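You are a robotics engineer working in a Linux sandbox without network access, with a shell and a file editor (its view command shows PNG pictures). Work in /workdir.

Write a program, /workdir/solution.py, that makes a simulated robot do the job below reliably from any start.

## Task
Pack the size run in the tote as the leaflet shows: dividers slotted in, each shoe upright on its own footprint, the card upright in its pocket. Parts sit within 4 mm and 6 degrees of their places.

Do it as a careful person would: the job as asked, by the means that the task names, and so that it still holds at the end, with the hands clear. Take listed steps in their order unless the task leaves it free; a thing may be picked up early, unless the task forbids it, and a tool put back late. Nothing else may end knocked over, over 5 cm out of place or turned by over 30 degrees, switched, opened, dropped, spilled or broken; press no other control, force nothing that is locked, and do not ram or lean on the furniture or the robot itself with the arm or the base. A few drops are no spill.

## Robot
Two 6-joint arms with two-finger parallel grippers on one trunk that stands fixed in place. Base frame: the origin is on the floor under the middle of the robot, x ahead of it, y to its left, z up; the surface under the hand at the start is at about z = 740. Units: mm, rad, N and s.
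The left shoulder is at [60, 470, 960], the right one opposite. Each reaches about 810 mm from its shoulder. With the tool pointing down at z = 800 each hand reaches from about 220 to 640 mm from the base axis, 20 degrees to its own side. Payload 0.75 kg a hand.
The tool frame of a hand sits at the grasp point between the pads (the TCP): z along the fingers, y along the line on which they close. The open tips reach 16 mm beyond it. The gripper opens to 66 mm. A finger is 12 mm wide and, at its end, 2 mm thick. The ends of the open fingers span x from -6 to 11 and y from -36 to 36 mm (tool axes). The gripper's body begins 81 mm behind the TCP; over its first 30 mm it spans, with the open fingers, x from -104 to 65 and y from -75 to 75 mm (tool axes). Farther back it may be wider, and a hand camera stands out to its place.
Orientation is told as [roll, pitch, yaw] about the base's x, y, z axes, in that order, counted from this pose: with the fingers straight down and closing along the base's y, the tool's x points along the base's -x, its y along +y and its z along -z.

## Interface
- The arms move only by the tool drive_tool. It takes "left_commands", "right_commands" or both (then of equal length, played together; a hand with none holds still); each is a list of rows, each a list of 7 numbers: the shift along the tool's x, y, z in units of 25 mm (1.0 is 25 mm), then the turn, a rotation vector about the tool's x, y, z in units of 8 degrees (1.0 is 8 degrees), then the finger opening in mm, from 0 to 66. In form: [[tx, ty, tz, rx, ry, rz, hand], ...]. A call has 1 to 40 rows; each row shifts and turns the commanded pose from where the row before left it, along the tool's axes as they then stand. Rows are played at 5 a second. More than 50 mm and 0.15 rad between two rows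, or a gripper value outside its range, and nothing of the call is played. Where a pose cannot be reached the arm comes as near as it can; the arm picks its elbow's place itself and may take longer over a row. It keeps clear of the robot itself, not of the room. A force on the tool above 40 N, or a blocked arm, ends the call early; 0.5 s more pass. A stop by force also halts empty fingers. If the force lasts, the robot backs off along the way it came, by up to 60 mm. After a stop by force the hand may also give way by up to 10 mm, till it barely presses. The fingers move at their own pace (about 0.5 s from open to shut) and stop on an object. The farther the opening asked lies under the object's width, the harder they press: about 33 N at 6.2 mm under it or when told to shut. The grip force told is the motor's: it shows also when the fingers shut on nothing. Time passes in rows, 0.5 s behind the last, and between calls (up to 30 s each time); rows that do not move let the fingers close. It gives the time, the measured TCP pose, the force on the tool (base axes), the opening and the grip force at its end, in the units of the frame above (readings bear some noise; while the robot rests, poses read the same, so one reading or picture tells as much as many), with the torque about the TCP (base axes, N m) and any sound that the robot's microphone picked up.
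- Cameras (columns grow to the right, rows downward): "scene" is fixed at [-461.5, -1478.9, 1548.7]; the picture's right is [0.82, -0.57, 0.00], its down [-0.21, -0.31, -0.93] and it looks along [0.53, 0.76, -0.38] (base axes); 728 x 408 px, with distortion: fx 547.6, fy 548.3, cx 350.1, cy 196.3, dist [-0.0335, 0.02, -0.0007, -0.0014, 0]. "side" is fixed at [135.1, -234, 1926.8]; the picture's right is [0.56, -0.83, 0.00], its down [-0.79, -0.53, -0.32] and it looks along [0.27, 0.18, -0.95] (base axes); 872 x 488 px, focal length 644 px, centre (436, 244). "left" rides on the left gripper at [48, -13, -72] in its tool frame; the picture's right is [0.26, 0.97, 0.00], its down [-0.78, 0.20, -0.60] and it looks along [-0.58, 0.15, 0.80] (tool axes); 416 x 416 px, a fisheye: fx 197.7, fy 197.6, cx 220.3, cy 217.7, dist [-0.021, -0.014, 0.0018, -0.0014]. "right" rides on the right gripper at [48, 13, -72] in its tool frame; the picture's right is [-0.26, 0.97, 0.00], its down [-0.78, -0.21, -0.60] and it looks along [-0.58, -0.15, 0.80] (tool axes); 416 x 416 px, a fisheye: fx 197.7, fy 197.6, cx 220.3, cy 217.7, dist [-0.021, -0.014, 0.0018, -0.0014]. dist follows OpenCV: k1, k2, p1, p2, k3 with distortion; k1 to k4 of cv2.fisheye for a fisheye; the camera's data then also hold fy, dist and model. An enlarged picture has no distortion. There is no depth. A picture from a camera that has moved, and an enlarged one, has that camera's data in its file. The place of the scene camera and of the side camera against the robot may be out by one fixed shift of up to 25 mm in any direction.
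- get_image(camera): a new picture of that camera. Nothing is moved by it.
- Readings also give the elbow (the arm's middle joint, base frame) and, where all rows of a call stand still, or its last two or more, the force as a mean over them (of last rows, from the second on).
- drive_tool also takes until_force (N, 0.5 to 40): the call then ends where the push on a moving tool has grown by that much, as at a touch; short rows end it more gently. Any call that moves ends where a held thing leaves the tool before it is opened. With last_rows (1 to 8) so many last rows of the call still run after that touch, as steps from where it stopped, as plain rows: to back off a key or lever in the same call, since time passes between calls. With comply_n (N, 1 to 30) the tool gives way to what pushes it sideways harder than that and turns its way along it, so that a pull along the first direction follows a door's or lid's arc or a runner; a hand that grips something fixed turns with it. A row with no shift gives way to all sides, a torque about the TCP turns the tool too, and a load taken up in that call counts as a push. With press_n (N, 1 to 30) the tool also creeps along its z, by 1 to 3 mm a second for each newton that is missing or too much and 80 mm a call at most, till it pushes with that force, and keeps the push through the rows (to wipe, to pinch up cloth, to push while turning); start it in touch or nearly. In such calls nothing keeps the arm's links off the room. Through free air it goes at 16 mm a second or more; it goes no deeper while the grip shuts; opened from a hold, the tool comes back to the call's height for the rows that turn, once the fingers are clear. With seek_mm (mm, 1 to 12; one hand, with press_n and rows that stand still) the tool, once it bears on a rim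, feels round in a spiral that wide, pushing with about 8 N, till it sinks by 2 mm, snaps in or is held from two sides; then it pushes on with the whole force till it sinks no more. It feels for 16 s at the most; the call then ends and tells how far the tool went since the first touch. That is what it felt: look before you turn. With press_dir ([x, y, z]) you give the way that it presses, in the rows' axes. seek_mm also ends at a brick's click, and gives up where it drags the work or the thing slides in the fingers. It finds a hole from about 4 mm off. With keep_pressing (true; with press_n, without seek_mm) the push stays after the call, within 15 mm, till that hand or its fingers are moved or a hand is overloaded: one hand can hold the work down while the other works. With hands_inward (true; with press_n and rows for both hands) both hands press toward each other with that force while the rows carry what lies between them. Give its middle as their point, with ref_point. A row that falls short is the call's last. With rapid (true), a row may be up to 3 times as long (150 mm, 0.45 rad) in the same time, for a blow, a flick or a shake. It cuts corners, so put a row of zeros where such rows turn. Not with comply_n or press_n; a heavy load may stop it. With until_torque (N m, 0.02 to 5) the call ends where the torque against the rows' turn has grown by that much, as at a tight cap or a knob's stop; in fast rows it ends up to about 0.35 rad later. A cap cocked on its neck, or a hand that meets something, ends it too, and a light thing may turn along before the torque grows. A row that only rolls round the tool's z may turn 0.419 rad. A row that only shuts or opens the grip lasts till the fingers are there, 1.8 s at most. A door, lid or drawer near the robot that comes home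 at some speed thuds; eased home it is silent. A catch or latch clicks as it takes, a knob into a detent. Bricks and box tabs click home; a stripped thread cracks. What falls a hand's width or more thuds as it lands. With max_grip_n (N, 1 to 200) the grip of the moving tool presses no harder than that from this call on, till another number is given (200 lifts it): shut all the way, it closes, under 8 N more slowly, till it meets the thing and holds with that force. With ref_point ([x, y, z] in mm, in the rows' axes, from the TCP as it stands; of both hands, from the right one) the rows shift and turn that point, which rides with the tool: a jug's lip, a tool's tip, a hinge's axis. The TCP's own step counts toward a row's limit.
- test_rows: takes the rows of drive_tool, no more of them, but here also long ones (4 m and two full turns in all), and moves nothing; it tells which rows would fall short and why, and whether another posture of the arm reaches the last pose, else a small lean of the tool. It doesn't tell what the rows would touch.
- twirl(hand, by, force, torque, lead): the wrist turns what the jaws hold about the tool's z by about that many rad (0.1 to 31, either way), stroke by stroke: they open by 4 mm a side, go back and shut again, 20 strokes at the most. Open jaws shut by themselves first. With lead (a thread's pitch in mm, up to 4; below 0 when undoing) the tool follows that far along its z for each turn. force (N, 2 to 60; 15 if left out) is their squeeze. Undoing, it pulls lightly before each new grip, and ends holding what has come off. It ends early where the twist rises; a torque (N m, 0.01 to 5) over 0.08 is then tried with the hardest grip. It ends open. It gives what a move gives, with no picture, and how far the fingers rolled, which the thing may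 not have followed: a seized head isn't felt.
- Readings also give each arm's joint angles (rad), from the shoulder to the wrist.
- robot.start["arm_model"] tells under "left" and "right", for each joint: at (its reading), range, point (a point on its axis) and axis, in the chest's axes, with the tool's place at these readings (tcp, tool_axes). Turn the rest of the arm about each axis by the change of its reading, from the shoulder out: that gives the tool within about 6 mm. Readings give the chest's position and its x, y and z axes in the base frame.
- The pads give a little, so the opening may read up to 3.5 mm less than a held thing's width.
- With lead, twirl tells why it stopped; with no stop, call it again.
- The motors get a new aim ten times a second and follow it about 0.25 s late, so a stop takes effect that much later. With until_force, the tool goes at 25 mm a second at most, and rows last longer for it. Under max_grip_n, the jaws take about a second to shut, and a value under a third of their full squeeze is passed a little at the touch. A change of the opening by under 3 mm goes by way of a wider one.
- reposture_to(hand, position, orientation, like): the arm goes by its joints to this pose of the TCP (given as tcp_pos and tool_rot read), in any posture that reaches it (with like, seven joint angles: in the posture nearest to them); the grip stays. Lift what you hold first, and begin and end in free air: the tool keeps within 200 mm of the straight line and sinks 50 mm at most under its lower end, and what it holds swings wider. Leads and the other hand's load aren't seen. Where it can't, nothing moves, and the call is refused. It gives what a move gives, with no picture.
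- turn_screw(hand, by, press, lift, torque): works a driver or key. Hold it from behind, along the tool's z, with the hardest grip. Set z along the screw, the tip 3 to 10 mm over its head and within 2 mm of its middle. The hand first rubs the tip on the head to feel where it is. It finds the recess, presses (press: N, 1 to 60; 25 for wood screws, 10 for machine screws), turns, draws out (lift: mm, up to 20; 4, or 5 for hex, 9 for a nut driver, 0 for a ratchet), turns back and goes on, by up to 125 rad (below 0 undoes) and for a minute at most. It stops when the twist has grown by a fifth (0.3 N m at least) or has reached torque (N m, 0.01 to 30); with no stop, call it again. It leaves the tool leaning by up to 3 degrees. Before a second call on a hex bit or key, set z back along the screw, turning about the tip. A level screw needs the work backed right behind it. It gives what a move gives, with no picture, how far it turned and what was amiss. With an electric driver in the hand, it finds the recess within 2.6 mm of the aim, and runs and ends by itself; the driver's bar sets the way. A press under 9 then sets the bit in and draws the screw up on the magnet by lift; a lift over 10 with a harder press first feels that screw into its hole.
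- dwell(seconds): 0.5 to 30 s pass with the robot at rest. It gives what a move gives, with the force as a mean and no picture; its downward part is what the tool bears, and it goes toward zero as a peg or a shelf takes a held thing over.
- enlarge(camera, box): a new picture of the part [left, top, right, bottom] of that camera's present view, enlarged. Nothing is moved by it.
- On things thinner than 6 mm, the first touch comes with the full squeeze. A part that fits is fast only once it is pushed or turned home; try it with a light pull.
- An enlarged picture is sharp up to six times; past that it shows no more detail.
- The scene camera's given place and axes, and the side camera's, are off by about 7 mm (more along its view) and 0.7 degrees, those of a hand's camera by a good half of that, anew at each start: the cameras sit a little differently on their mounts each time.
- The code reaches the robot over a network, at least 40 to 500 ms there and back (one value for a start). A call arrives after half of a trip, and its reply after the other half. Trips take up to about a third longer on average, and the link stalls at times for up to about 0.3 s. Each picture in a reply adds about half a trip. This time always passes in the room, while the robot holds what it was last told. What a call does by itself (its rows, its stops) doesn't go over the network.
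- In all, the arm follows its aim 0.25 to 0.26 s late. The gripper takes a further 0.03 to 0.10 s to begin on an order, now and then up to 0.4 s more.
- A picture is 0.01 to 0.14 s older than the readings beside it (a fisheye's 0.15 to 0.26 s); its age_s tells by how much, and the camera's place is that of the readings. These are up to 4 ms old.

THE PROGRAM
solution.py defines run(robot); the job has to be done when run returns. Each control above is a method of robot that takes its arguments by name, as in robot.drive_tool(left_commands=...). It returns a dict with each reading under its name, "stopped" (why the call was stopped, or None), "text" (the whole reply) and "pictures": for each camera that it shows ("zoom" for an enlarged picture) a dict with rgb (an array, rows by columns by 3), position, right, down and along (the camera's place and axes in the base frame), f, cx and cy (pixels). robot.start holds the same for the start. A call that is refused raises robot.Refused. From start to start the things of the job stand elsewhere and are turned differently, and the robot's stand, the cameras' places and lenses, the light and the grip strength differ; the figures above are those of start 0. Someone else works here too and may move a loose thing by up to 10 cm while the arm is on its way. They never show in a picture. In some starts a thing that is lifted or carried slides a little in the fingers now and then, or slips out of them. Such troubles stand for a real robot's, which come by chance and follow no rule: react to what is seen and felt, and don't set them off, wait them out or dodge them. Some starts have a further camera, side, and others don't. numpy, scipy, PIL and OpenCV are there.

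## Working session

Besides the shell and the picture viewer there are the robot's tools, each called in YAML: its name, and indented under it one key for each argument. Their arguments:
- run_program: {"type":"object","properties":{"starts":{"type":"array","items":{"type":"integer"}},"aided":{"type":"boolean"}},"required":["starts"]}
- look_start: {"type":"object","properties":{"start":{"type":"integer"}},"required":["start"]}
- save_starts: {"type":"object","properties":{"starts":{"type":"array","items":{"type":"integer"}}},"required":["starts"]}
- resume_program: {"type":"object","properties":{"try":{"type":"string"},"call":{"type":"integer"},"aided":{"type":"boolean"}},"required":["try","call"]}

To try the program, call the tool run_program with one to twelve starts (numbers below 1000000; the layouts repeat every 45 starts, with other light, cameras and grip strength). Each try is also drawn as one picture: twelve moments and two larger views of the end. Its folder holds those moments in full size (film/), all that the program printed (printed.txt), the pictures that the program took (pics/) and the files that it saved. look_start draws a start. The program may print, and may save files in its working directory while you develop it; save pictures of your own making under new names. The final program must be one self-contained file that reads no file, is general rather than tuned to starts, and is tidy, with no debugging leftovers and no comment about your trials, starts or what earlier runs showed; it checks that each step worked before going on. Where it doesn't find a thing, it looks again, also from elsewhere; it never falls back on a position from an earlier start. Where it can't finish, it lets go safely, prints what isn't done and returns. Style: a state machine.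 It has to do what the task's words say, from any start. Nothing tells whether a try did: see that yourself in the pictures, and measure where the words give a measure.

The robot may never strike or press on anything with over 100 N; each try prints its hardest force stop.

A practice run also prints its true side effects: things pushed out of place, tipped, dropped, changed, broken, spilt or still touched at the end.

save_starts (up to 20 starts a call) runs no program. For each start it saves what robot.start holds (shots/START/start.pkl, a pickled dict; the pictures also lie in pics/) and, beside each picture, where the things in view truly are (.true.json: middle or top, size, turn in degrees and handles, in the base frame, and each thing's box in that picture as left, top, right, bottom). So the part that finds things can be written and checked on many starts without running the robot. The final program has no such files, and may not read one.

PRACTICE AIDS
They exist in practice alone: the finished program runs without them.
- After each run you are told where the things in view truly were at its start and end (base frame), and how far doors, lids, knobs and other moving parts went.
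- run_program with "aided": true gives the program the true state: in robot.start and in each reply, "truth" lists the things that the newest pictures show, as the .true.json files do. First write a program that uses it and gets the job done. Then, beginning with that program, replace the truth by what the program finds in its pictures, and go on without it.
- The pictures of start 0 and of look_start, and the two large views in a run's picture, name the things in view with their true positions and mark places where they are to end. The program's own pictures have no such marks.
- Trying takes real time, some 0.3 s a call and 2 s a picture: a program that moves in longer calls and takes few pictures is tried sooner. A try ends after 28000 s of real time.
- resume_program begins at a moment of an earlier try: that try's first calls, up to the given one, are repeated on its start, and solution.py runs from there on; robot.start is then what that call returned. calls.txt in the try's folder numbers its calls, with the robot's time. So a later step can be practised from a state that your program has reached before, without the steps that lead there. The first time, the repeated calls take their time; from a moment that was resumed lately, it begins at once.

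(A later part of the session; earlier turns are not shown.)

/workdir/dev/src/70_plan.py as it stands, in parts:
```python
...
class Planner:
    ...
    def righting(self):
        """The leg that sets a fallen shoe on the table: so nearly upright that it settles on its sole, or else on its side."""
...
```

run_program:
  starts: [0,3,11,13,49,51,53,59]
  aided: true

```text
start 0: the program ran to its end; ended at 1399 s after 1085 calls; force stops 0; side effects: none; picture: runs/024_start0/film.png
truly, at the start (base frame, mm): brown divider middle [550.0, 161.0, 776.0], turned -1.0 degrees; brown divider middle [551.0, 197.0, 776.0], turned -1.0 degrees; brown divider middle [551.0, 233.0, 776.0], turned -1.0 degrees; white divider middle [552.0, 269.0, 776.0], turned -1.0 degrees; pink shoe middle [430.0, -501.0, 771.0], turned -35.0 degrees; pink shoe middle [640.0, -279.0, 771.0], turned -97.0 degrees; yellow shoe middle [399.0, 451.0, 773.0], turned 15.0 degrees; yellow shoe middle [608.0, -471.0, 773.0], turned -95.0 degrees; green shoe middle [419.0, -276.0, 775.0], turned -86.0 degrees; green shoe middle [517.0, -376.0, 775.0], turned 84.0 degrees; red shoe middle [600.0, -579.0, 778.0], turned -98.0 degrees; red shoe middle [581.0, 424.0, 777.0], turned 162.0 degrees; size run card middle [310.0, 217.0, 776.0], turned -100.0 degrees; grooved tote middle [491.0, -50.0, 776.0], turned -90.0 degrees; shoe strap middle [426.0, -275.0, 793.0], turned to -0.0 degrees (shut 0.0, open 110.0); shoe strap middle [397.0, 459.0, 790.0], turned to -0.0 degrees (shut 0.0, open 110.0)
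truly, at the end (base frame, mm): brown divider middle [494.0, -130.0, 774.0], turned 180.0 degrees; brown divider middle [494.0, -48.0, 774.0], turned 0.0 degrees; brown divider middle [494.0, 31.0, 774.0], turned 0.0 degrees; white divider middle [494.0, -49.0, 774.0], turned -90.0 degrees; pink shoe middle [407.0, 72.0, 775.0], turned -91.0 degrees; pink shoe middle [407.0, -9.0, 775.0], turned -90.0 degrees; yellow shoe middle [406.0, -89.0, 777.0], turned -90.0 degrees; yellow shoe middle [408.0, -170.0, 777.0], turned -90.0 degrees; green shoe middle [580.0, 71.0, 779.0], turned -91.0 degrees; green shoe middle [581.0, -9.0, 779.0], turned -90.0 degrees; red shoe middle [579.0, -88.0, 781.0], turned -90.0 degrees; red shoe middle [580.0, -170.0, 781.0], turned -89.0 degrees; size run card middle [318.0, -49.0, 800.0], turned 90.0 degrees; shoe strap middle [416.0, -171.0, 794.0], turned to -0.0 degrees (shut 0.0, open 110.0); card stand middle [309.0, 218.0, 751.0], turned -100.0 degrees; shoe strap middle [588.0, -170.0, 800.0], turned to -0.0 degrees (shut 0.0, open 110.0)
truly, parts that move: shoe strap turns from 0 (shut) to 110 (open) degrees: -0 at the start, -0 to -0 on the way, -0 at the end; shoe strap turns from 0 (shut) to 110 (open) degrees: -0 at the start, -0 to -0 on the way, -0 at the end; shoe strap turns from 0 (shut) to 110 (open) degrees: -0 at the start, -0 to -0 on the way, -0 at the end; shoe strap turns from 0 (shut) to 110 (open) degrees: -0 at the start, -0 to -0 on the way, -0 at the end; shoe strap turns from 0 (shut) to 110 (open) degrees: -0 at the start, -0 to -0 on the way, -0 at the end; shoe strap turns from 0 (shut) to 110 (open) degrees: -0 at the start, -0 to -0 on the way, -0 at the end; shoe strap turns from 0 (shut) to 110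 (open) degrees: -0 at the start, -0 to -0 on the way, -0 at the end; shoe strap turns from 0 (shut) to 110 (open) degrees: -0 at the start, -0 to -0 on the way, -0 at the end
The tote is packed.

start 3: the program ran to its end; ended at 1834 s after 1184 calls; force stops 0; side effects: none; picture: runs/024_start3/film.png
truly, at the start (base frame, mm): brown divider middle [569.0, 266.0, 776.0], turned 2.0 degrees; brown divider middle [568.0, 302.0, 776.0], turned 2.0 degrees; brown divider middle [567.0, 338.0, 776.0], turned 2.0 degrees; white divider middle [566.0, 374.0, 776.0], turned 2.0 degrees; pink shoe middle [369.0, -285.0, 771.0], turned -100.0 degrees; pink shoe middle [582.0, -173.0, 771.0], turned -85.0 degrees; yellow shoe middle [507.0, 519.0, 773.0], turned 4.0 degrees; yellow shoe middle [607.0, -426.0, 773.0], turned -66.0 degrees; green shoe middle [371.0, -186.0, 775.0], turned -92.0 degrees; green shoe middle [561.0, -270.0, 775.0], turned 95.0 degrees; red shoe middle [426.0, -485.0, 778.0], turned -133.0 degrees; red shoe middle [658.0, 532.0, 777.0], turned 66.0 degrees; size run card middle [344.0, 329.0, 776.0], turned -103.0 degrees; shoe strap middle [379.0, -186.0, 793.0], turned to -0.0 degrees (shut 0.0, open 110.0); grooved tote middle [492.0, 50.0, 776.0], turned -90.0 degrees; shoe strap middle [376.0, -286.0, 786.0], turned to -0.0 degrees (shut 0.0, open 110.0)
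truly, at the end (base frame, mm): brown divider middle [490.0, -25.0, 774.0], turned -1.0 degrees; brown divider middle [491.0, 56.0, 774.0], turned -1.0 degrees; brown divider middle [493.0, 137.0, 774.0], turned -1.0 degrees; white divider middle [492.0, 57.0, 774.0], turned -91.0 degrees; pink shoe middle [408.0, 181.0, 775.0], turned -91.0 degrees; pink shoe middle [406.0, 99.0, 775.0], turned -91.0 degrees; yellow shoe middle [404.0, 20.0, 777.0], turned -91.0 degrees; yellow shoe middle [404.0, -63.0, 777.0], turned -91.0 degrees; green shoe middle [580.0, 176.0, 779.0], turned -91.0 degrees; green shoe middle [579.0, 96.0, 779.0], turned -91.0 degrees; red shoe middle [577.0, 16.0, 781.0], turned -91.0 degrees; red shoe middle [574.0, -66.0, 781.0], turned -91.0 degrees; size run card middle [315.0, 59.0, 800.0], turned 90.0 degrees; card stand middle [345.0, 329.0, 751.0], turned -103.0 degrees; shoe strap middle [415.0, 181.0, 790.0], turned to -0.0 degrees (shut 0.0, open 110.0); divider stand middle [568.0, 319.0, 752.0], turned -88.0 degrees
truly, parts that move: shoe strap turns from 0 (shut) to 110 (open) degrees: -0 at the start, -0 to -0 on the way, -0 at the end; shoe strap turns from 0 (shut) to 110 (open) degrees: -0 at the start, -0 to -0 on the way, -0 at the end; shoe strap turns from 0 (shut) to 110 (open) degrees: -0 at the start, -0 to -0 on the way, -0 at the end; shoe strap turns from 0 (shut) to 110 (open) degrees: -0 at the start, -0 to -0 on the way, -0 at the end; shoe strap turns from 0 (shut) to 110 (open) degrees: -0 at the start, -0 to -0 on the way, -0 at the end; shoe strap turns from 0 (shut) to 110 (open) degrees: -0 at the start, -0 to -0 on the way, -0 at the end; shoe strap turns from 0 (shut) to 110 (open) degrees: -0 at the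 start, -0 to -0 on the way, -0 at the end; shoe strap turns from 0 (shut) to 110 (open) degrees: -0 at the start, -0 to -0 on the way, -0 at the end
The tote is packed.

start 11: the program ran to its end; ended at 2136 s after 1353 calls; force stops 0; side effects: none; picture: runs/024_start11/film.png
truly, at the start (base frame, mm): brown divider middle [614.0, 173.0, 776.0], turned 1.0 degrees; brown divider middle [614.0, 209.0, 776.0], turned 1.0 degrees; brown divider middle [613.0, 245.0, 776.0], turned 1.0 degrees; white divider middle [612.0, 281.0, 776.0], turned 1.0 degrees; pink shoe middle [452.0, -389.0, 771.0], turned -76.0 degrees; pink shoe middle [657.0, -286.0, 771.0], turned -99.0 degrees; yellow shoe middle [479.0, 443.0, 773.0], turned -1.0 degrees; yellow shoe middle [652.0, -521.0, 773.0], turned 118.0 degrees; green shoe middle [443.0, -289.0, 775.0], turned -93.0 degrees; green shoe middle [635.0, -386.0, 775.0], turned 99.0 degrees; red shoe middle [455.0, -567.0, 778.0], turned 147.0 degrees; red shoe middle [631.0, 474.0, 777.0], turned 114.0 degrees; size run card middle [374.0, 203.0, 776.0], turned -102.0 degrees; card stand middle [372.0, 204.0, 751.0], turned -102.0 degrees; grooved tote middle [541.0, -50.0, 776.0], turned -90.0 degrees; shoe strap middle [451.0, -290.0, 793.0], turned to -0.0 degrees (shut 0.0, open 110.0)
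truly, at the end (base frame, mm): brown divider middle [543.0, -131.0, 774.0], turned 179.0 degrees; brown divider middle [545.0, -50.0, 774.0], turned -1.0 degrees; brown divider middle [544.0, 32.0, 774.0], turned -1.0 degrees; white divider middle [544.0, -49.0, 774.0], turned -91.0 degrees; pink shoe middle [458.0, 73.0, 775.0], turned -91.0 degrees; pink shoe middle [458.0, -9.0, 775.0], turned -91.0 degrees; yellow shoe middle [457.0, -90.0, 777.0], turned -91.0 degrees; yellow shoe middle [458.0, -170.0, 777.0], turned -90.0 degrees; green shoe middle [632.0, 71.0, 779.0], turned -91.0 degrees; green shoe middle [631.0, -10.0, 779.0], turned -91.0 degrees; red shoe middle [630.0, -91.0, 781.0], turned -91.0 degrees; red shoe middle [627.0, -171.0, 781.0], turned -90.0 degrees; size run card middle [367.0, -47.0, 800.0], turned 89.0 degrees; shoe strap middle [465.0, -170.0, 794.0], turned to -0.0 degrees (shut 0.0, open 110.0); card stand middle [370.0, 205.0, 751.0], turned -102.0 degrees; shoe strap middle [464.0, -90.0, 794.0], turned to -0.0 degrees (shut 0.0, open 110.0)
truly, parts that move: shoe strap turns from 0 (shut) to 110 (open) degrees: -0 at the start, -0 to -0 on the way, -0 at the end; shoe strap turns from 0 (shut) to 110 (open) degrees: -0 at the start, -0 to -0 on the way, -0 at the end; shoe strap turns from 0 (shut) to 110 (open) degrees: -0 at the start, -0 to -0 on the way, -0 at the end; shoe strap turns from 0 (shut) to 110 (open) degrees: -0 at the start, -0 to -0 on the way, -0 at the end; shoe strap turns from 0 (shut) to 110 (open) degrees: -0 at the start, -0 to -0 on the way, -0 at the end; shoe strap turns from 0 (shut) to 110 (open) degrees: -0 at the start, -0 to -0 on the way, -0 at the end; shoe strap turns from 0 (shut) to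 110 (open) degrees: -0 at the start, -0 to -0 on the way, -0 at the end; shoe strap turns from 0 (shut) to 110 (open) degrees: -0 at the start, -0 to -0 on the way, -0 at the end
The tote is packed.

start 13: the program ran to its end; ended at 1506 s after 1066 calls; force stops 0; side effects: none; picture: runs/024_start13/film.png
truly, at the start (base frame, mm): brown divider middle [470.0, 81.0, 776.0], turned -5.0 degrees; brown divider middle [473.0, 116.0, 776.0], turned -5.0 degrees; brown divider middle [476.0, 152.0, 776.0], turned -5.0 degrees; white divider middle [479.0, 188.0, 776.0], turned -5.0 degrees; pink shoe middle [326.0, -478.0, 771.0], turned -106.0 degrees; pink shoe middle [492.0, -367.0, 771.0], turned 94.0 degrees; yellow shoe middle [403.0, 323.0, 773.0], turned -31.0 degrees; yellow shoe middle [505.0, -585.0, 773.0], turned 85.0 degrees; green shoe middle [283.0, -373.0, 775.0], turned -99.0 degrees; green shoe middle [501.0, -472.0, 775.0], turned 81.0 degrees; red shoe middle [358.0, -685.0, 778.0], turned -98.0 degrees; red shoe middle [573.0, 349.0, 777.0], turned 16.0 degrees; size run card middle [231.0, 72.0, 776.0], turned -100.0 degrees; grooved tote middle [391.0, -150.0, 776.0], turned -90.0 degrees; shoe strap middle [407.0, 329.0, 790.0], turned to -0.0 degrees (shut 0.0, open 110.0); shoe strap middle [485.0, -368.0, 786.0], turned to -0.0 degrees (shut 0.0, open 110.0)
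truly, at the end (base frame, mm): brown divider middle [395.0, -231.0, 774.0], turned 0.0 degrees; brown divider middle [395.0, -150.0, 774.0], turned -180.0 degrees; brown divider middle [395.0, -69.0, 774.0], turned 0.0 degrees; white divider middle [395.0, -150.0, 774.0], turned -90.0 degrees; pink shoe middle [310.0, -30.0, 775.0], turned -91.0 degrees; pink shoe middle [309.0, -110.0, 775.0], turned -90.0 degrees; yellow shoe middle [309.0, -190.0, 777.0], turned -90.0 degrees; yellow shoe middle [309.0, -271.0, 777.0], turned -90.0 degrees; green shoe middle [480.0, -29.0, 779.0], turned -90.0 degrees; green shoe middle [479.0, -110.0, 779.0], turned -90.0 degrees; red shoe middle [480.0, -191.0, 781.0], turned -90.0 degrees; red shoe middle [481.0, -270.0, 781.0], turned -90.0 degrees; size run card middle [219.0, -150.0, 800.0], turned 90.0 degrees; shoe strap middle [317.0, -271.0, 794.0], turned to -0.0 degrees (shut 0.0, open 110.0); shoe strap middle [489.0, -271.0, 800.0], turned to -0.0 degrees (shut 0.0, open 110.0); shoe strap middle [317.0, -190.0, 794.0], turned to -0.0 degrees (shut 0.0, open 110.0)
truly, parts that move: shoe strap turns from 0 (shut) to 110 (open) degrees: -0 at the start, -0 to -0 on the way, -0 at the end; shoe strap turns from 0 (shut) to 110 (open) degrees: -0 at the start, -0 to -0 on the way, -0 at the end; shoe strap turns from 0 (shut) to 110 (open) degrees: -0 at the start, -0 to -0 on the way, -0 at the end; shoe strap turns from 0 (shut) to 110 (open) degrees: -0 at the start, -0 to -0 on the way, -0 at the end; shoe strap turns from 0 (shut) to 110 (open) degrees: -0 at the start, -0 to -0 on the way, -0 at the end; shoe strap turns from 0 (shut) to 110 (open) degrees: -0 at the start, -0 to -0 on the way, -0 at the end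; shoe strap turns from 0 (shut) to 110 (open) degrees: -0 at the start, -0 to -0 on the way, -0 at the end; shoe strap turns from 0 (shut) to 110 (open) degrees: -0 at the start, -0 to -0 on the way, -0 at the end
The tote is packed.

start 49: the program ran to its end; ended at 2400 s after 1590 calls; force stops 0; side effects: none; picture: runs/024_start49/film.png
truly, at the start (base frame, mm): brown divider middle [492.0, 177.0, 776.0], turned -5.0 degrees; brown divider middle [495.0, 212.0, 776.0], turned -5.0 degrees; brown divider middle [498.0, 248.0, 776.0], turned -5.0 degrees; white divider middle [501.0, 284.0, 776.0], turned -5.0 degrees; pink shoe middle [384.0, -373.0, 771.0], turned -96.0 degrees; pink shoe middle [516.0, -272.0, 771.0], turned -87.0 degrees; yellow shoe middle [353.0, 434.0, 773.0], turned -173.0 degrees; yellow shoe middle [574.0, -539.0, 773.0], turned 161.0 degrees; green shoe middle [334.0, -276.0, 775.0], turned -92.0 degrees; green shoe middle [562.0, -375.0, 775.0], turned 89.0 degrees; red shoe middle [373.0, -462.0, 778.0], turned 95.0 degrees; red shoe middle [505.0, 454.0, 777.0], turned -38.0 degrees; size run card middle [257.0, 206.0, 776.0], turned -84.0 degrees; grooved tote middle [441.0, -50.0, 776.0], turned -90.0 degrees; shoe strap middle [342.0, -276.0, 793.0], turned to -0.0 degrees (shut 0.0, open 110.0); shoe strap middle [354.0, 426.0, 790.0], turned to -0.0 degrees (shut 0.0, open 110.0)
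truly, at the end (base frame, mm): brown divider middle [444.0, -132.0, 774.0], turned 0.0 degrees; brown divider middle [444.0, -50.0, 774.0], turned 0.0 degrees; brown divider middle [445.0, 31.0, 774.0], turned 0.0 degrees; white divider middle [445.0, -50.0, 774.0], turned -90.0 degrees; pink shoe middle [358.0, 70.0, 775.0], turned -90.0 degrees; pink shoe middle [358.0, -12.0, 775.0], turned -90.0 degrees; yellow shoe middle [359.0, -92.0, 777.0], turned -90.0 degrees; yellow shoe middle [358.0, -171.0, 777.0], turned -90.0 degrees; green shoe middle [531.0, 71.0, 779.0], turned -90.0 degrees; green shoe middle [531.0, -10.0, 779.0], turned -90.0 degrees; red shoe middle [530.0, -91.0, 781.0], turned -90.0 degrees; red shoe middle [531.0, -171.0, 781.0], turned -90.0 degrees; size run card middle [268.0, -51.0, 800.0], turned -89.0 degrees; shoe strap middle [365.0, -172.0, 794.0], turned to -0.0 degrees (shut 0.0, open 110.0); shoe strap middle [540.0, -171.0, 800.0], turned to -0.0 degrees (shut 0.0, open 110.0); card stand middle [254.0, 206.0, 751.0], turned -84.0 degrees
truly, parts that move: shoe strap turns from 0 (shut) to 110 (open) degrees: -0 at the start, -0 to -0 on the way, -0 at the end; shoe strap turns from 0 (shut) to 110 (open) degrees: -0 at the start, -0 to -0 on the way, -0 at the end; shoe strap turns from 0 (shut) to 110 (open) degrees: -0 at the start, -0 to -0 on the way, -0 at the end; shoe strap turns from 0 (shut) to 110 (open) degrees: -0 at the start, -0 to -0 on the way, -0 at the end; shoe strap turns from 0 (shut) to 110 (open) degrees: -0 at the start, -0 to -0 on the way, -0 at the end; shoe strap turns from 0 (shut) to 110 (open) degrees: -0 at the start, -0 to -0 on the way, -0 at the end; shoe strap turns from 0 (shut) to 110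 (open) degrees: -0 at the start, -0 to -0 on the way, -0 at the end; shoe strap turns from 0 (shut) to 110 (open) degrees: -0 at the start, -0 to -0 on the way, -0 at the end
The tote is packed.

start 51: the program ran to its end; ended at 1884 s after 1255 calls; force stops 0; side effects: none; picture: runs/024_start51/film.png
truly, at the start (base frame, mm): brown divider middle [526.0, 196.0, 776.0], turned 1.0 degrees; brown divider middle [525.0, 232.0, 776.0], turned 1.0 degrees; brown divider middle [525.0, 268.0, 776.0], turned 1.0 degrees; white divider middle [524.0, 304.0, 776.0], turned 1.0 degrees; pink shoe middle [335.0, -384.0, 771.0], turned -89.0 degrees; pink shoe middle [532.0, -292.0, 771.0], turned -70.0 degrees; yellow shoe middle [287.0, 414.0, 773.0], turned -13.0 degrees; yellow shoe middle [410.0, -589.0, 773.0], turned 115.0 degrees; green shoe middle [341.0, -289.0, 775.0], turned -83.0 degrees; green shoe middle [548.0, -407.0, 775.0], turned 75.0 degrees; red shoe middle [346.0, -465.0, 778.0], turned 92.0 degrees; red shoe middle [537.0, 465.0, 777.0], turned 14.0 degrees; size run card middle [293.0, 222.0, 776.0], turned -72.0 degrees; grooved tote middle [441.0, -50.0, 776.0], turned -90.0 degrees; card stand middle [292.0, 221.0, 751.0], turned -72.0 degrees; shoe strap middle [288.0, 421.0, 790.0], turned to -0.0 degrees (shut 0.0, open 110.0)
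truly, at the end (base frame, mm): brown divider middle [429.0, -230.0, 808.0], turned 73.0 degrees; brown divider middle [496.0, -285.0, 852.0], turned -88.0 degrees; brown divider middle [585.0, -275.0, 807.0], turned -107.0 degrees; white divider middle [496.0, -285.0, 851.0], turned 166.0 degrees; pink shoe middle [659.0, -211.0, 792.0], turned 158.0 degrees; pink shoe middle [312.0, -403.0, 768.0], turned 89.0 degrees; yellow shoe middle [287.0, 414.0, 773.0], turned -13.0 degrees; yellow shoe middle [410.0, -589.0, 773.0], turned 115.0 degrees; green shoe middle [444.0, 439.0, 775.0], turned -1.0 degrees; green shoe middle [507.0, -445.0, 775.0], turned 62.0 degrees; red shoe middle [348.0, -465.0, 778.0], turned 92.0 degrees; red shoe middle [535.0, -571.0, 777.0], turned -2.0 degrees; size run card middle [293.0, 222.0, 776.0], turned -72.0 degrees; shoe strap middle [340.0, -466.0, 796.0], turned to -0.0 degrees (shut 0.0, open 110.0); shoe strap middle [500.0, -441.0, 793.0], turned to -0.0 degrees (shut 0.0, open 110.0); shoe strap middle [309.0, -404.0, 752.0], turned to -0.0 degrees (shut 0.0, open 110.0)
truly, parts that move: shoe strap turns from 0 (shut) to 110 (open) degrees: -0 at the start, -0 to 13.8 on the way, -0 at the end; shoe strap turns from 0 (shut) to 110 (open) degrees: -0 at the start, -0 to -0 on the way, -0 at the end; shoe strap turns from 0 (shut) to 110 (open) degrees: -0 at the start, -0 to -0 on the way, -0 at the end; shoe strap turns from 0 (shut) to 110 (open) degrees: -0 at the start, -0 to -0 on the way, -0 at the end; shoe strap turns from 0 (shut) to 110 (open) degrees: -0 at the start, -0 to -0 on the way, -0 at the end; shoe strap turns from 0 (shut) to 110 (open) degrees: -0 at the start, -0 to -0 on the way, -0 at the end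; shoe strap turns from 0 (shut) to 110 (open) degrees: -0 at the start, -0 to -0 on the way, -0 at the end; shoe strap turns from 0 (shut) to 110 (open) degrees: -0 at the start, -0 to -0 on the way, -0 at the end
Not packed: right pink shoe, left yellow shoe, right yellow shoe, left green shoe, right green shoe, left red shoe, right red shoe, card

start 53: the program ran to its end; ended at 2918 s after 2146 calls; force stops 2, the hardest at 40 N; side effects: none; picture: runs/024_start53/film.png
truly, at the start (base frame, mm): brown divider middle [549.0, 181.0, 776.0], turned 1.0 degrees; brown divider middle [548.0, 217.0, 776.0], turned 1.0 degrees; brown divider middle [548.0, 253.0, 776.0], turned 1.0 degrees; white divider middle [547.0, 289.0, 776.0], turned 1.0 degrees; pink shoe middle [372.0, -410.0, 771.0], turned -98.0 degrees; pink shoe middle [571.0, -299.0, 771.0], turned 85.0 degrees; yellow shoe middle [365.0, 404.0, 773.0], turned -62.0 degrees; yellow shoe middle [584.0, -560.0, 773.0], turned 43.0 degrees; green shoe middle [384.0, -280.0, 775.0], turned -89.0 degrees; green shoe middle [561.0, -405.0, 775.0], turned 95.0 degrees; red shoe middle [413.0, -574.0, 778.0], turned -133.0 degrees; red shoe middle [553.0, 413.0, 777.0], turned 38.0 degrees; size run card middle [326.0, 258.0, 776.0], turned -92.0 degrees; shoe strap middle [372.0, 408.0, 790.0], turned to -0.0 degrees (shut 0.0, open 110.0); card stand middle [325.0, 259.0, 751.0], turned -92.0 degrees; grooved tote middle [491.0, -50.0, 776.0], turned -90.0 degrees
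truly, at the end (base frame, mm): brown divider middle [550.0, -200.0, 774.0], turned -176.0 degrees; brown divider middle [579.0, 180.0, 784.0], turned 135.0 degrees; brown divider middle [539.0, -39.0, 774.0], turned 4.0 degrees; white divider middle [579.0, 180.0, 790.0], turned 51.0 degrees; pink shoe middle [447.0, -5.0, 775.0], turned -87.0 degrees; pink shoe middle [455.0, -85.0, 775.0], turned -88.0 degrees; yellow shoe middle [458.0, -162.0, 777.0], turned -87.0 degrees; yellow shoe middle [467.0, -248.0, 777.0], turned -84.0 degrees; green shoe middle [627.0, -74.0, 779.0], turned -86.0 degrees; green shoe middle [621.0, 6.0, 779.0], turned -85.0 degrees; red shoe middle [632.0, -152.0, 781.0], turned -87.0 degrees; red shoe middle [639.0, -235.0, 781.0], turned -86.0 degrees; size run card middle [394.0, -114.0, 813.0], turned -113.0 degrees; shoe strap middle [474.0, -247.0, 794.0], turned to -0.0 degrees (shut 0.0, open 110.0); card stand middle [322.0, 259.0, 751.0], turned -92.0 degrees; shoe strap middle [466.0, -161.0, 794.0], turned to -0.0 degrees (shut 0.0, open 110.0)
truly, parts that move: shoe strap turns from 0 (shut) to 110 (open) degrees: -0 at the start, -0 to -0 on the way, -0 at the end; shoe strap turns from 0 (shut) to 110 (open) degrees: -0 at the start, -0 to -0 on the way, -0 at the end; shoe strap turns from 0 (shut) to 110 (open) degrees: -0 at the start, -0 to -0 on the way, -0 at the end; shoe strap turns from 0 (shut) to 110 (open) degrees: -0 at the start, -0 to -0 on the way, -0 at the end; shoe strap turns from 0 (shut) to 110 (open) degrees: -0 at the start, -0 to -0 on the way, -0 at the end; shoe strap turns from 0 (shut) to 110 (open) degrees: -0 at the start, -0 to -0 on the way, -0 at the end; shoe strap turns from 0 (shut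) to 110 (open) degrees: -0 at the start, -0 to -0 on the way, -0 at the end; shoe strap turns from 0 (shut) to 110 (open) degrees: -0 at the start, -0 to -0 on the way, -0 at the end
Not packed: card

start 59: the program ran to its end; ended at 2124 s after 1182 calls; force stops 0; side effects: none; picture: runs/024_start59/film.png
truly, at the start (base frame, mm): brown divider middle [489.0, 112.0, 776.0], turned 0.0 degrees; brown divider middle [490.0, 148.0, 776.0], turned 0.0 degrees; brown divider middle [490.0, 184.0, 776.0], turned 0.0 degrees; white divider middle [490.0, 220.0, 776.0], turned 0.0 degrees; pink shoe middle [259.0, -436.0, 771.0], turned -90.0 degrees; pink shoe middle [491.0, -335.0, 771.0], turned -105.0 degrees; yellow shoe middle [303.0, 314.0, 773.0], turned 72.0 degrees; yellow shoe middle [459.0, -601.0, 773.0], turned 113.0 degrees; green shoe middle [296.0, -326.0, 775.0], turned -95.0 degrees; green shoe middle [497.0, -472.0, 775.0], turned 95.0 degrees; red shoe middle [274.0, -576.0, 778.0], turned -109.0 degrees; red shoe middle [536.0, 386.0, 777.0], turned 42.0 degrees; size run card middle [272.0, 123.0, 776.0], turned -91.0 degrees; grooved tote middle [391.0, -100.0, 776.0], turned -90.0 degrees; card stand middle [271.0, 123.0, 751.0], turned -91.0 degrees; shoe strap middle [304.0, -327.0, 793.0], turned to -0.0 degrees (shut 0.0, open 110.0)
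truly, at the end (base frame, mm): brown divider middle [395.0, -181.0, 774.0], turned -180.0 degrees; brown divider middle [395.0, -99.0, 774.0], turned 0.0 degrees; brown divider middle [395.0, -19.0, 774.0], turned 0.0 degrees; white divider middle [394.0, -100.0, 774.0], turned -90.0 degrees; pink shoe middle [309.0, 20.0, 775.0], turned -90.0 degrees; pink shoe middle [309.0, -61.0, 775.0], turned -90.0 degrees; yellow shoe middle [308.0, -141.0, 777.0], turned -90.0 degrees; yellow shoe middle [308.0, -220.0, 777.0], turned -90.0 degrees; green shoe middle [481.0, 21.0, 779.0], turned -90.0 degrees; green shoe middle [479.0, -60.0, 779.0], turned -90.0 degrees; red shoe middle [481.0, -140.0, 781.0], turned -90.0 degrees; red shoe middle [280.0, 197.0, 784.0], turned 26.0 degrees; size run card middle [268.0, 104.0, 776.0], turned -91.0 degrees; shoe strap middle [263.0, 196.0, 795.0], turned to -0.0 degrees (shut 0.0, open 110.0); card stand middle [270.0, 123.0, 751.0], turned -91.0 degrees; divider stand middle [490.0, 166.0, 752.0], turned -90.0 degrees
truly, parts that move: shoe strap turns from 0 (shut) to 110 (open) degrees: -0 at the start, -0 to -0 on the way, -0 at the end; shoe strap turns from 0 (shut) to 110 (open) degrees: -0 at the start, -0 to -0 on the way, -0 at the end; shoe strap turns from 0 (shut) to 110 (open) degrees: -0 at the start, -0 to -0 on the way, -0 at the end; shoe strap turns from 0 (shut) to 110 (open) degrees: -0 at the start, -0 to -0 on the way, -0 at the end; shoe strap turns from 0 (shut) to 110 (open) degrees: -0 at the start, -0 to -0 on the way, -0 at the end; shoe strap turns from 0 (shut) to 110 (open) degrees: -0 at the start, -0 to -0 on the way, -0 at the end; shoe strap turns from 0 (shut) to 110 (open) degrees: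 -0 at the start, -0 to -0 on the way, -0 at the end; shoe strap turns from 0 (shut) to 110 (open) degrees: -0 at the start, -0 to -0 on the way, -0 at the end
Not packed: right red shoe, card
```

```bash
cd /workdir/runs; grep -c TROUBLE 024*/log.txt; grep -h END 024*/log.txt; for s in 0 3 11 13; do echo == $s; grep "TROUBLE\|  miss.*False\|lies\|righting\|final.*False" 024_start$s/log.txt | cut -c1-150; done; echo; grep "TROUBLE\|DROP\|lies\|righting\|plan 0.*shoe\|fallen" 024_start51/log.txt | cut -c1-210
```

```text
024_start0/log.txt:1
024_start11/log.txt:2
024_start13/log.txt:3
024_start3/log.txt:1
024_start49/log.txt:11
024_start51/log.txt:24
024_start53/log.txt:42
024_start59/log.txt:13
1085 1398s END real 1205 sim 784 cpu 234 
1353 2136s END real 1608 sim 1097 cpu 305 
1066 1506s END real 1236 sim 824 cpu 224 
1184 1834s END real 1423 sim 973 cpu 257 
1590 2400s END real 1857 sim 1213 cpu 406 
1255 1884s END real 1615 sim 1026 cpu 358 
2146 2918s END real 2332 sim 1536 cpu 558 
1182 2123s END real 1512 sim 1019 cpu 286 
== 0
432 556s   miss 47.6 False 
518 669s   miss 58.69 False 
602 786s   miss 20.47 False 
784 1032s TROUBLE the left green shoe is not where it was 
== 3
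409 628s   miss 59.19 False 
487 760s   miss 47.83 False 
562 881s   miss 40.14 False 
656 1022s   miss 20.25 False 
840 1300s   miss 0.74 False 
971 1504s TROUBLE the left red shoe is not where it was 
== 11
435 681s   miss 20.22 False 
514 797s   miss 46.68 False 
632 981s   miss 58.89 False 
647 1019s TROUBLE the right arm was stopped: stopped in row 9 (right hand): the held thing left the tool; the commanded pose is now the measured one 
664 1056s   lies right red shoe 0.86 True est [-76.1 -37.4  64.6] -0.8 25.1 true [-76.5 -38.   64. ] -1.0 25 
664 1056s   righting right red shoe 4.9 122 
760 1211s   miss 19.91 False 
890 1411s   miss 42.95 False 
984 1568s TROUBLE the right arm was stopped: stopped in row 9 (right hand): the held thing left the tool; the commanded pose is now the measured one 
== 13
176 311s TROUBLE the right divider has not gone into its slots 
558 813s TROUBLE the left yellow shoe is not where it was 
583 855s TROUBLE the right arm was stopped: stopped in row 9 (right hand): the held thing left the tool; the commanded pose is now the measured one 
691 1008s   miss 1.08 False 
946 1338s   miss 0.78 False 

397 574s plan 0 left green shoe [right at [-19.   0.  46.] pitch 0 roll 0 flip 0 w 45/66 -> [-87.  41.   4.] [0. 0. 0.] ] 
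415 604s DROP left green shoe [-103.   41.  160.] 0.1 
415 604s TROUBLE dropped on purpose 
433 634s fallen [-32. -32.  65.] [230, 208, 196, 191, 190, 188, 186, 182, 173, 156] [(0.94, 0.71), (0.94, 0.71), (0.42, 0.24), (0.8, 0.56)] 362 [-55.49 -31.99  31.93] [  0.16 -27.96  -4.16] [v77]
433 634s   lies left green shoe 0.94 True est [-72.1 -29.4  63.1] 0.2 28.3 true [-71.5 -29.   62. ] -2.0 28 
433 634s   righting left green shoe 4.1 75 
433 634s plan 0 left green shoe [right at [-19.   0.  43.] pitch 0 roll 0 flip 0 w 45/66 -> [ -90. -235.   -0.] [150.   0.   0.] ] 
472 715s TROUBLE the left green shoe is not where it was 
479 726s plan 0 left green shoe [right at [-19.   0.  50.] pitch -15 roll -12 flip 0 w 45/53 -> [  85. -496.    0.] [89.  0. -0.] ] 
506 762s TROUBLE the right hand meets something on its way down 
513 770s plan 0 left green shoe [right at [-19.   0.  53.] pitch -10 roll -8 flip 1 w 45/53 -> [-87.  41.   4.] [0. 0. 0.] ] 
563 839s plan 0 left green shoe [left at [-19.   0.  46.] pitch 5 roll -4 flip 0 w 45/53 -> [  2. 495.   0.] [90. -0. -0.] ] 
601 898s plan 0 right red shoe [left at [-20.   0.  49.] pitch 10 roll 0 flip 0 w 48/66 -> [-87.  41.   4.] [0. 0. 0.] ] 
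620 930s DROP right red shoe [ 24. 176. 160.] 0.4 
620 930s TROUBLE dropped on purpose 
629 941s plan 0 right red shoe [left at [-20.   0.  49.] pitch 10 roll 0 flip 0 w 48/66 -> [-87.  41.   4.] [0. 0. 0.] ] 
632 955s   righting right red shoe 3.8 52 
632 955s plan 0 right red shoe [left at [-20.   0.  46.] pitch 0 roll 0 flip 0 w 48/66 -> [-89. 316.  -0.] [120.   0.  -0.] ] 
670 1002s plan 0 right red shoe [left at [-20.   0.  49.] pitch 10 roll 0 flip 0 w 48/66 -> [-87.  41.   4.] [0. 0. 0.] ] 
713 1065s plan 0 right red shoe [right at [-20.   0.  49.] pitch 0 roll 0 flip 0 w 48/56 -> [  87. -516.    0.] [90.  0. -0.] ] 
751 1126s plan 0 left pink shoe [right at [-17.   0.  39.] pitch 10 roll 4 flip 0 w 40/61 -> [-87. 121.   4.] [0. 0. 0.] ] 
768 1154s DROP left pink shoe [-16. -59. 180.] 0.1 
768 1154s TROUBLE dropped on purpose 
785 1184s fallen [  16. -144.   65.] [157, 152, 146, 135, 118, 109, 86, 85, 85, 84] [(0.89, 0.63), (0.88, 0.63), (0.85, 0.54), (0.23, 0.15)] 315 [   6.47 -131.05   51.48] [ -8.61 -58.83   8.79] [v118]
785 1184s   lies left pink shoe 0.89 True est [ -20.3 -131.8   67.4] -8.5 59.2 true [ -18.5 -129.    67. ] -2.0 59 
785 1184s   righting left pink shoe 8.0 88 
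785 1184s plan 0 left pink shoe [right at [50.  0. 13.] pitch -30 roll 0 flip 0 w 45/66 -> [-151. -234.    0.] [-30.  -0.   0.] ] 
820 1245s plan 0 left pink shoe [right at [-17.   0.  39.] pitch 10 roll 4 flip 0 w 40/61 -> [-87. 121.   4.] [0. 0. 0.] ] 
869 1309s plan 0 right pink shoe [right at [-17.   0.  39.] pitch 0 roll 0 flip 0 w 40/61 -> [-87.  40.   4.] [0. 0. 0.] ] 
887 1339s DROP right pink shoe [ 13. -92. 147.] 0.3 
887 1339s TROUBLE dropped on purpose 
905 1365s fallen [  80. -208.   65.] [56, 48, 47, 44, 39, 37, 32, 31, 27, 12] [(0.9, 0.63), (0.31, 0.19), (0.91, 0.63), (0.28, 0.2)] 455 [  81.99 -170.88   24.87] [-5.1  -5.56 90.39] [v132]
905 1365s   lies right pink shoe 0.91 True est [  79.2 -202.    24.8] -5.1 90.4 true [  80.5 -201.    25. ] 85.0 90 
905 1365s   righting right pink shoe 11.0 115 
905 1365s plan 0 right pink shoe [right at [-36.  14.  25.] pitch 0 roll -76 flip 1 w 46/66 -> [ -93. -215.    7.] [180.   0.  15.] ] 
927 1403s TROUBLE the right hand meets something on its way down 
934 1412s   righting right pink shoe 11.4 115 
934 1412s plan 0 right pink shoe [right at [-36.  14.  25.] pitch 46 roll -70 flip 0 w 46/66 -> [ -93. -215.    7.] [180.   0.  15.] ] 
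957 1440s TROUBLE the right hand meets something on its way down 
964 1448s   righting right pink shoe 11.9 115 
964 1448s plan 0 right pink shoe [right at [22.  6. 22.] pitch 80 roll -60 flip 1 w 42/63 -> [ -93. -215.   24.] [180.  22.  15.] ] 
1003 1505s TROUBLE the right arm was stopped: stopped in row 4 (right hand): the arm was blocked; the commanded pose is now the measured one 
1021 1530s fallen [-192. -152.   65.] [77, 71, 66, 66, 66, 64, 64, 58, 50, 49] [(0.86, 0.63), (0.86, 0.64), (0.22, 0.16), (0.16, 0.11)] 367 [-159.3  -165.44   24.73] [-114.56   -4.27   90.69] [v143]
1021 1530s   lies right pink shoe 0.85 True est [-187.7 -152.5   24.3] -114.6 90.7 true [-187.5 -151.    25. ] -24.0 90 
1021 1530s   righting right pink shoe 10.8 115 
1021 1530s plan 0 right pink shoe [right at [40.  7. 18.] pitch 80 roll -75 flip 0 w 32/53 -> [  -3. -215.   13.] [180.   0.  29.] ] 
1043 1574s TROUBLE the tote is not where it was 
1056 1599s TROUBLE the tote is not to be found 
1068 1617s TROUBLE the tote is not to be found 
1080 1635s TROUBLE the tote is not to be found 
1092 1654s TROUBLE the tote is not to be found 
1104 1671s TROUBLE the tote is not to be found 
1116 1690s TROUBLE the tote is not to be found 
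1128 1708s TROUBLE the tote is not to be found 
1140 1727s TROUBLE the tote is not to be found 
1152 1745s TROUBLE the tote is not to be found 
1164 1763s TROUBLE the tote is not to be found 
1176 1782s TROUBLE the tote is not to be found 
1188 1801s TROUBLE the tote is not to be found 
1200 1820s TROUBLE the tote is not to be found 
1212 1839s TROUBLE the tote is not to be found 
```

View /workdir/runs/024_start51/film.png

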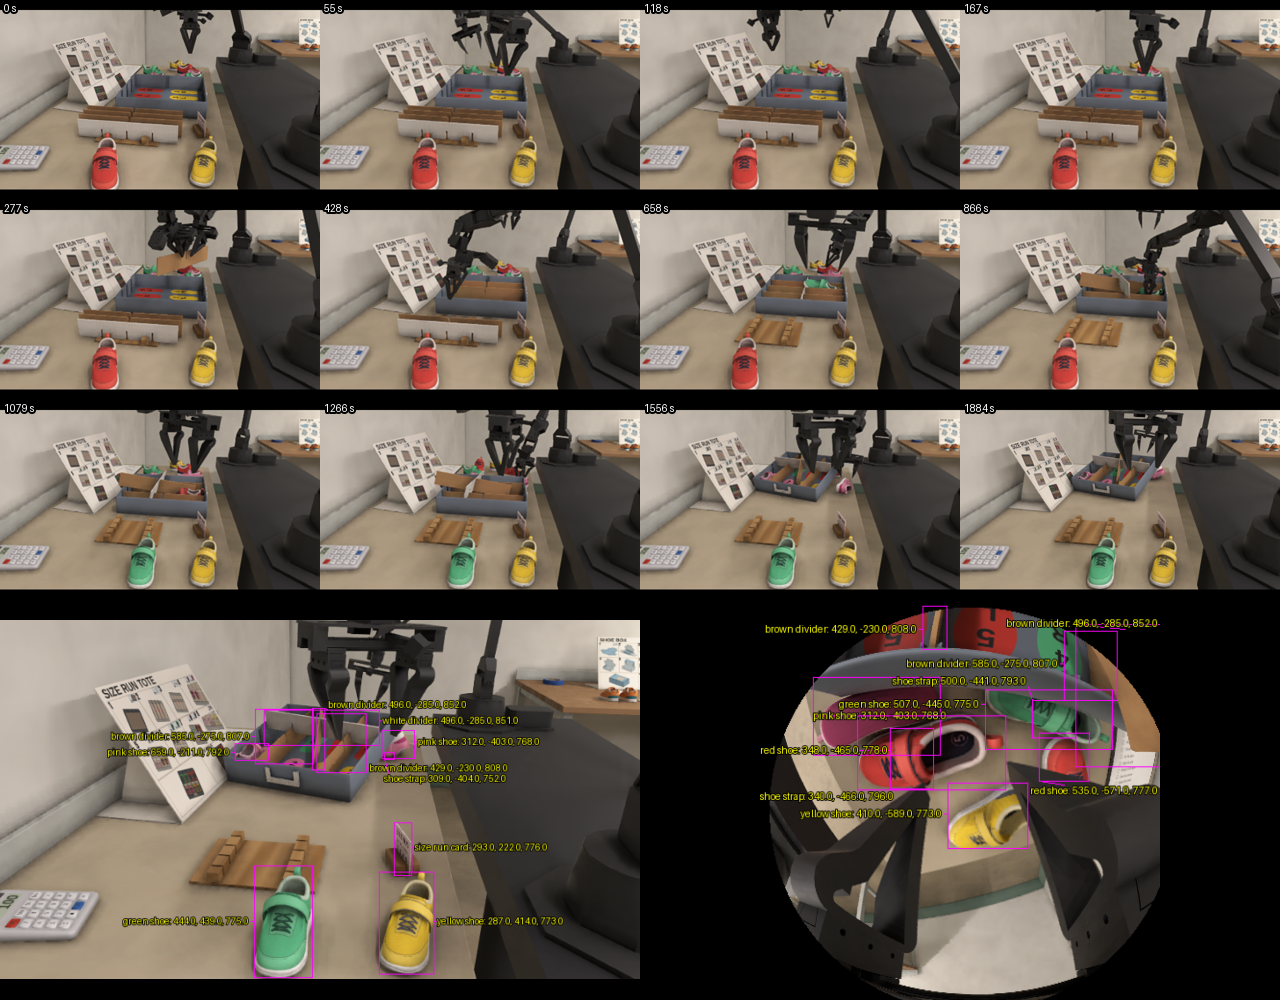

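```bash
cd /workdir/runs && cat > ../dev/sm.sh <<'E'
#!/bin/bash
# summary of troubles and rescues of a run
awk '/righting/{r=1} /plan 0/{if(r)print; r=0} /TROUBLE/&&!/on purpose/||/DROP|lies|righting.*inf|final.*False|Error/{print}' /workdir/runs/$1/log.txt | sed 's/; the commanded.*//; s/ shoe//; s/plan 0//; s/  */ /g; s/\. / /g; s/\.\]/]/g' | awk '{k=$0; sub(/^[0-9]+ [0-9]+s/,"",k); if(k!=p)print; p=k}' | cut -c1-140
E
chmod +x ../dev/sm.sh; for s in 49 53 59; do echo == $s; ../dev/sm.sh 024_start$s; done
```

```text
== 49
438 634s DROP right red [ -1 160 163] 0.0 
456 661s lies right red 0.9 True est [ 53.4 244.5 61.2] 24.4 0.4 true [ 54.5 245 61 ] 25.0 0 
456 661s right red [left at [-20 0 46] pitch 0 roll 0 flip 0 w 48/66 -> [-119 275 -0] [90 -0 -0] ] 
509 750s DROP left green [-86 -21 165] 0.1 
527 777s lies left green 0.87 True est [ -78.6 -126.8 64.5] 6.4 40.2 true [ -78.5 -128 64 ] 21.0 40 
527 777s left green [right at [57 0 15] pitch -15 roll -14 flip 0 w 51/66 -> [-149 -255 -0] [-120 0 -0] ] 
660 985s DROP left pink [-10 -23 170] 0.0 
678 1017s lies left pink 0.88 True est [ 37.5 -110.1 69.3] -9.6 47.6 true [ 38.5 -110 69 ] -5.0 48 
678 1017s left pink [right at [-17 0 38] pitch 45 roll 0 flip 1 w 40/61 -> [-150 -235 0] [150 0 -0] ] 
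781 1189s DROP right pink [-43 -16 149] 0.0 
799 1224s lies right pink 0.91 True est [ 24.7 -89.3 95.5] 0.8 0.3 true [ 25.5 -89 95 ] 1.0 0 
799 1224s right pink [right at [-17 0 38] pitch 0 roll 0 flip 0 w 40/61 -> [ 90 -235 0] [30 -0 -0] ] 
894 1365s DROP left yellow [-53 14 162] 0.0 
914 1402s lies left yellow 0.88 True est [-10.2 93.4 97.7] -36.9 0.9 true [-9.5 94 97 ] -37.0 0 
914 1402s left yellow [left at [-18 0 41] pitch 15 roll 0 flip 0 w 43/64 -> [-119 395 -0] [-0 -0 0] ] 
1010 1554s TROUBLE the right arm was stopped: stopped in row 9 (right hand): the held thing left the tool
1035 1592s DROP right yellow [ 139 -353 163] 0.0 
1151 1755s DROP right green [ 101 -486 159] 0.0 
1188 1807s TROUBLE the right arm was stopped: stopped in row 1 (right hand): the held thing left the tool
1208 1843s lies right green 0.92 False est [93.7 50.6 39.4] -0.6 0.0 true [94.5 50 39 ] -1.0 0 
1242 1894s TROUBLE the right hand meets something on its way down 
1375 2074s DROP left red [ 59 -40 163] 0.0 
1392 2108s lies left red 0.95 True est [ 94.5 -85.3 101 ] -15.7 1.1 true [ 95.5 -85 101 ] -16.0 1 
1392 2108s left red [right at [-20 0 46] pitch 15 roll 0 flip 1 w 48/66 -> [ 90 -235 -0] [-30 -0 -0] ] 
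== 53
393 522s DROP left green [-102 -175 157] 0.3 
495 664s DROP right red [-87 59 162] 0.1 
513 694s lies right red 0.93 True est [-26.3 104 101.1] 20.2 0.4 true [-25.5 104 101 ] 20.0 0 
513 694s right red [left at [-20 0 46] pitch 15 roll 0 flip 1 w 48/66 -> [ 90 415 -0] [-0 0 0] ] 
659 909s DROP left pink [ -51 -103 166] 0.0 
677 933s lies left pink 0.86 False est [ -37.4 -194.7 31.2] -15.3 0.0 true [ -34.5 -195 35 ] -15.0 7 
791 1097s DROP right pink [-102 38 154] 0.1 
810 1135s lies right pink 0.88 True est [-80.4 49.5 27.7] 22.1 90.1 true [-78.5 51 28 ] -71.0 90 
810 1135s right pink [right at [40 -7 18] pitch 80 roll 75 flip 0 w 32/40 -> [ 150 -256 13] [-90 -0 -29] ] 
827 1168s TROUBLE the right hand meets something on its way down 
834 1175s right pink [left at [-36 -14 25] pitch 46 roll 70 flip 0 w 46/54 -> [-148 216 7] [180 -0 -15] ] 
841 1191s right pink [left at [-36 -14 25] pitch 0 roll 76 flip 0 w 46/54 -> [-148 216 7] [180 -0 -15] ] 
865 1214s TROUBLE the left hand meets something on its way down 
873 1225s right pink [left at [-36 -14 25] pitch 0 roll 76 flip 1 w 46/54 -> [ 3 415 7] [180 -0 -15] ] 
889 1255s TROUBLE the fingers have missed the right pink 
899 1269s right pink [right at [-36 -14 25] pitch 0 roll 90 flip 0 w 46/66 -> [ 150 -256 13] [-90 -0 -29] ] 
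953 1362s lies right pink 0.89 True est [ 100.8 -201 23.1] 178.9 91.6 true [ 97.5 -196 24 ] 86.0 90 
953 1362s right pink [right at [-36 -14 25] pitch -46 roll 70 flip 1 w 46/54 -> [-151 -374 7] [-150 -0 -15] ] 
1022 1458s lies left green 0.79 False est [ 65.4 -353.9 35.4] -174.7 0.0 true [ 63.5 -349 35 ] 185.0 0 
1108 1570s TROUBLE the left hand meets something on its way down 
1187 1678s DROP left yellow [-41 271 196] 0.0 
1204 1705s lies left yellow 0.85 True est [-72.1 413.7 25.9] 28.8 88.1 true [-75.5 414 27 ] -51.0 89 
1204 1705s left yellow [left at [43 -8 20] pitch -10 roll 90 flip 0 w 34/55 -> [-88 257 14] [-91 0 -29] ] 
1256 1786s lies right green 0.83 False est [ 95.7 603.4 35.4] -27.0 0.0 true [ 93.5 602 35 ] -27.0 0 
1317 1885s DROP right yellow [ -78 -136 159] 0.0 
1343 1923s TROUBLE the right arm was stopped: stopped in row 3 (right hand): the force on the tool passed its limit at 40 N (the readings ar
1350 1932s TROUBLE the tote is not where it was 
1373 1970s lies right yellow 0.92 True est [ -42.3 -220.3 55.8] -10.2 32.6 true [ -44.5 -219 55 ] -1.0 32 
1373 1970s right yellow [right at [-18 0 41] pitch 15 roll 0 flip 0 w 43/64 -> [ 117 -229 -0] [3 0 0] ] 
1396 2017s TROUBLE the tote is not where it was 
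1400 2021s TROUBLE the right arm was stopped: stopped in row 2 (right hand): the force on the tool passed its limit at 40 N (the readings ar
1406 2033s TROUBLE the right arm finds no free way 
1471 2145s TROUBLE the right hand meets something on its way down 
1622 2337s DROP right green [-164 134 161] 0.0 
1639 2358s lies right green 0.82 True est [-82.4 184.7 43.7] 16.6 8.7 true [-96.5 117 35 ] 3.0 0 
1639 2358s right green [left at [-19 0 43] pitch 0 roll 0 flip 0 w 45/66 -> [-122 223 -0] [-4 -0 0] ] 
1751 2507s DROP left red [ 118 -182 173] 0.2 
1799 2555s TROUBLE the right hand meets something on its way down 
2114 2888s TROUBLE the right arm finds no free way 
== 59
410 736s DROP left pink [-45 27 183] 0.2 
427 767s lies left pink 0.92 True est [-10.4 -68.5 94.9] 0.3 0.7 true [-10.5 -69 95 ] 0.0 0 
427 767s left pink [right at [-17 0 38] pitch 0 roll 0 flip 0 w 40/61 -> [ -89 -315 0] [ 0 0 -0] ] 
526 949s DROP right pink [-87 29 151] 0.0 
544 981s lies right pink 0.93 True est [-45.2 -51.6 64.5] -53.8 76.5 true [-45.5 -52 64 ] 4.0 76 
544 981s right pink [right at [50 0 13] pitch -30 roll 0 flip 1 w 45/66 -> [ 59 -235 0] [-30 0 -0] ] 
562 1025s TROUBLE the fingers have missed the right pink 
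570 1038s right pink [right at [50 0 13] pitch -60 roll 0 flip 0 w 45/66 -> [ 149 -235 21] [-120 -22 -0] ] 
573 1050s right pink [right at [-17 0 38] pitch -30 roll 0 flip 0 w 40/48 -> [ 89 -235 0] [150 -0 0] ] 
676 1238s DROP left yellow [-60 361 152] 0.2 
691 1266s TROUBLE the left yellow is not where it was 
798 1460s DROP right yellow [ 7 -214 152] 0.0 
866 1572s DROP left green [ 3 -66 204] 0.1 
883 1601s lies left green 0.92 True est [ -11.5 -122.4 97.9] 2.7 3.1 true [ -11.5 -123 99 ] 3.0 3 
883 1601s left green [right at [-19 0 43] pitch 0 roll 0 flip 0 w 45/66 -> [ 89 -235 -0] [30 0 -0] ] 
981 1772s DROP right green [ 145 -190 150] 0.0 
1054 1889s DROP left red [ -51 -438 170] 0.1 
1124 2006s DROP right red [-59 258 163] 0.0 
1141 2034s lies right red 0.8 True est [-53.9 299.3 28.2] 98.0 90.9 true [-54.5 300 29 ] 5.0 90 
1141 2034s right red [left at [48 -9 22] pitch 36 roll 70 flip 0 w 38/59 -> [-89 315 8] [120 -0 -15] ] 
1178 2114s TROUBLE the right red is not to be found 
```

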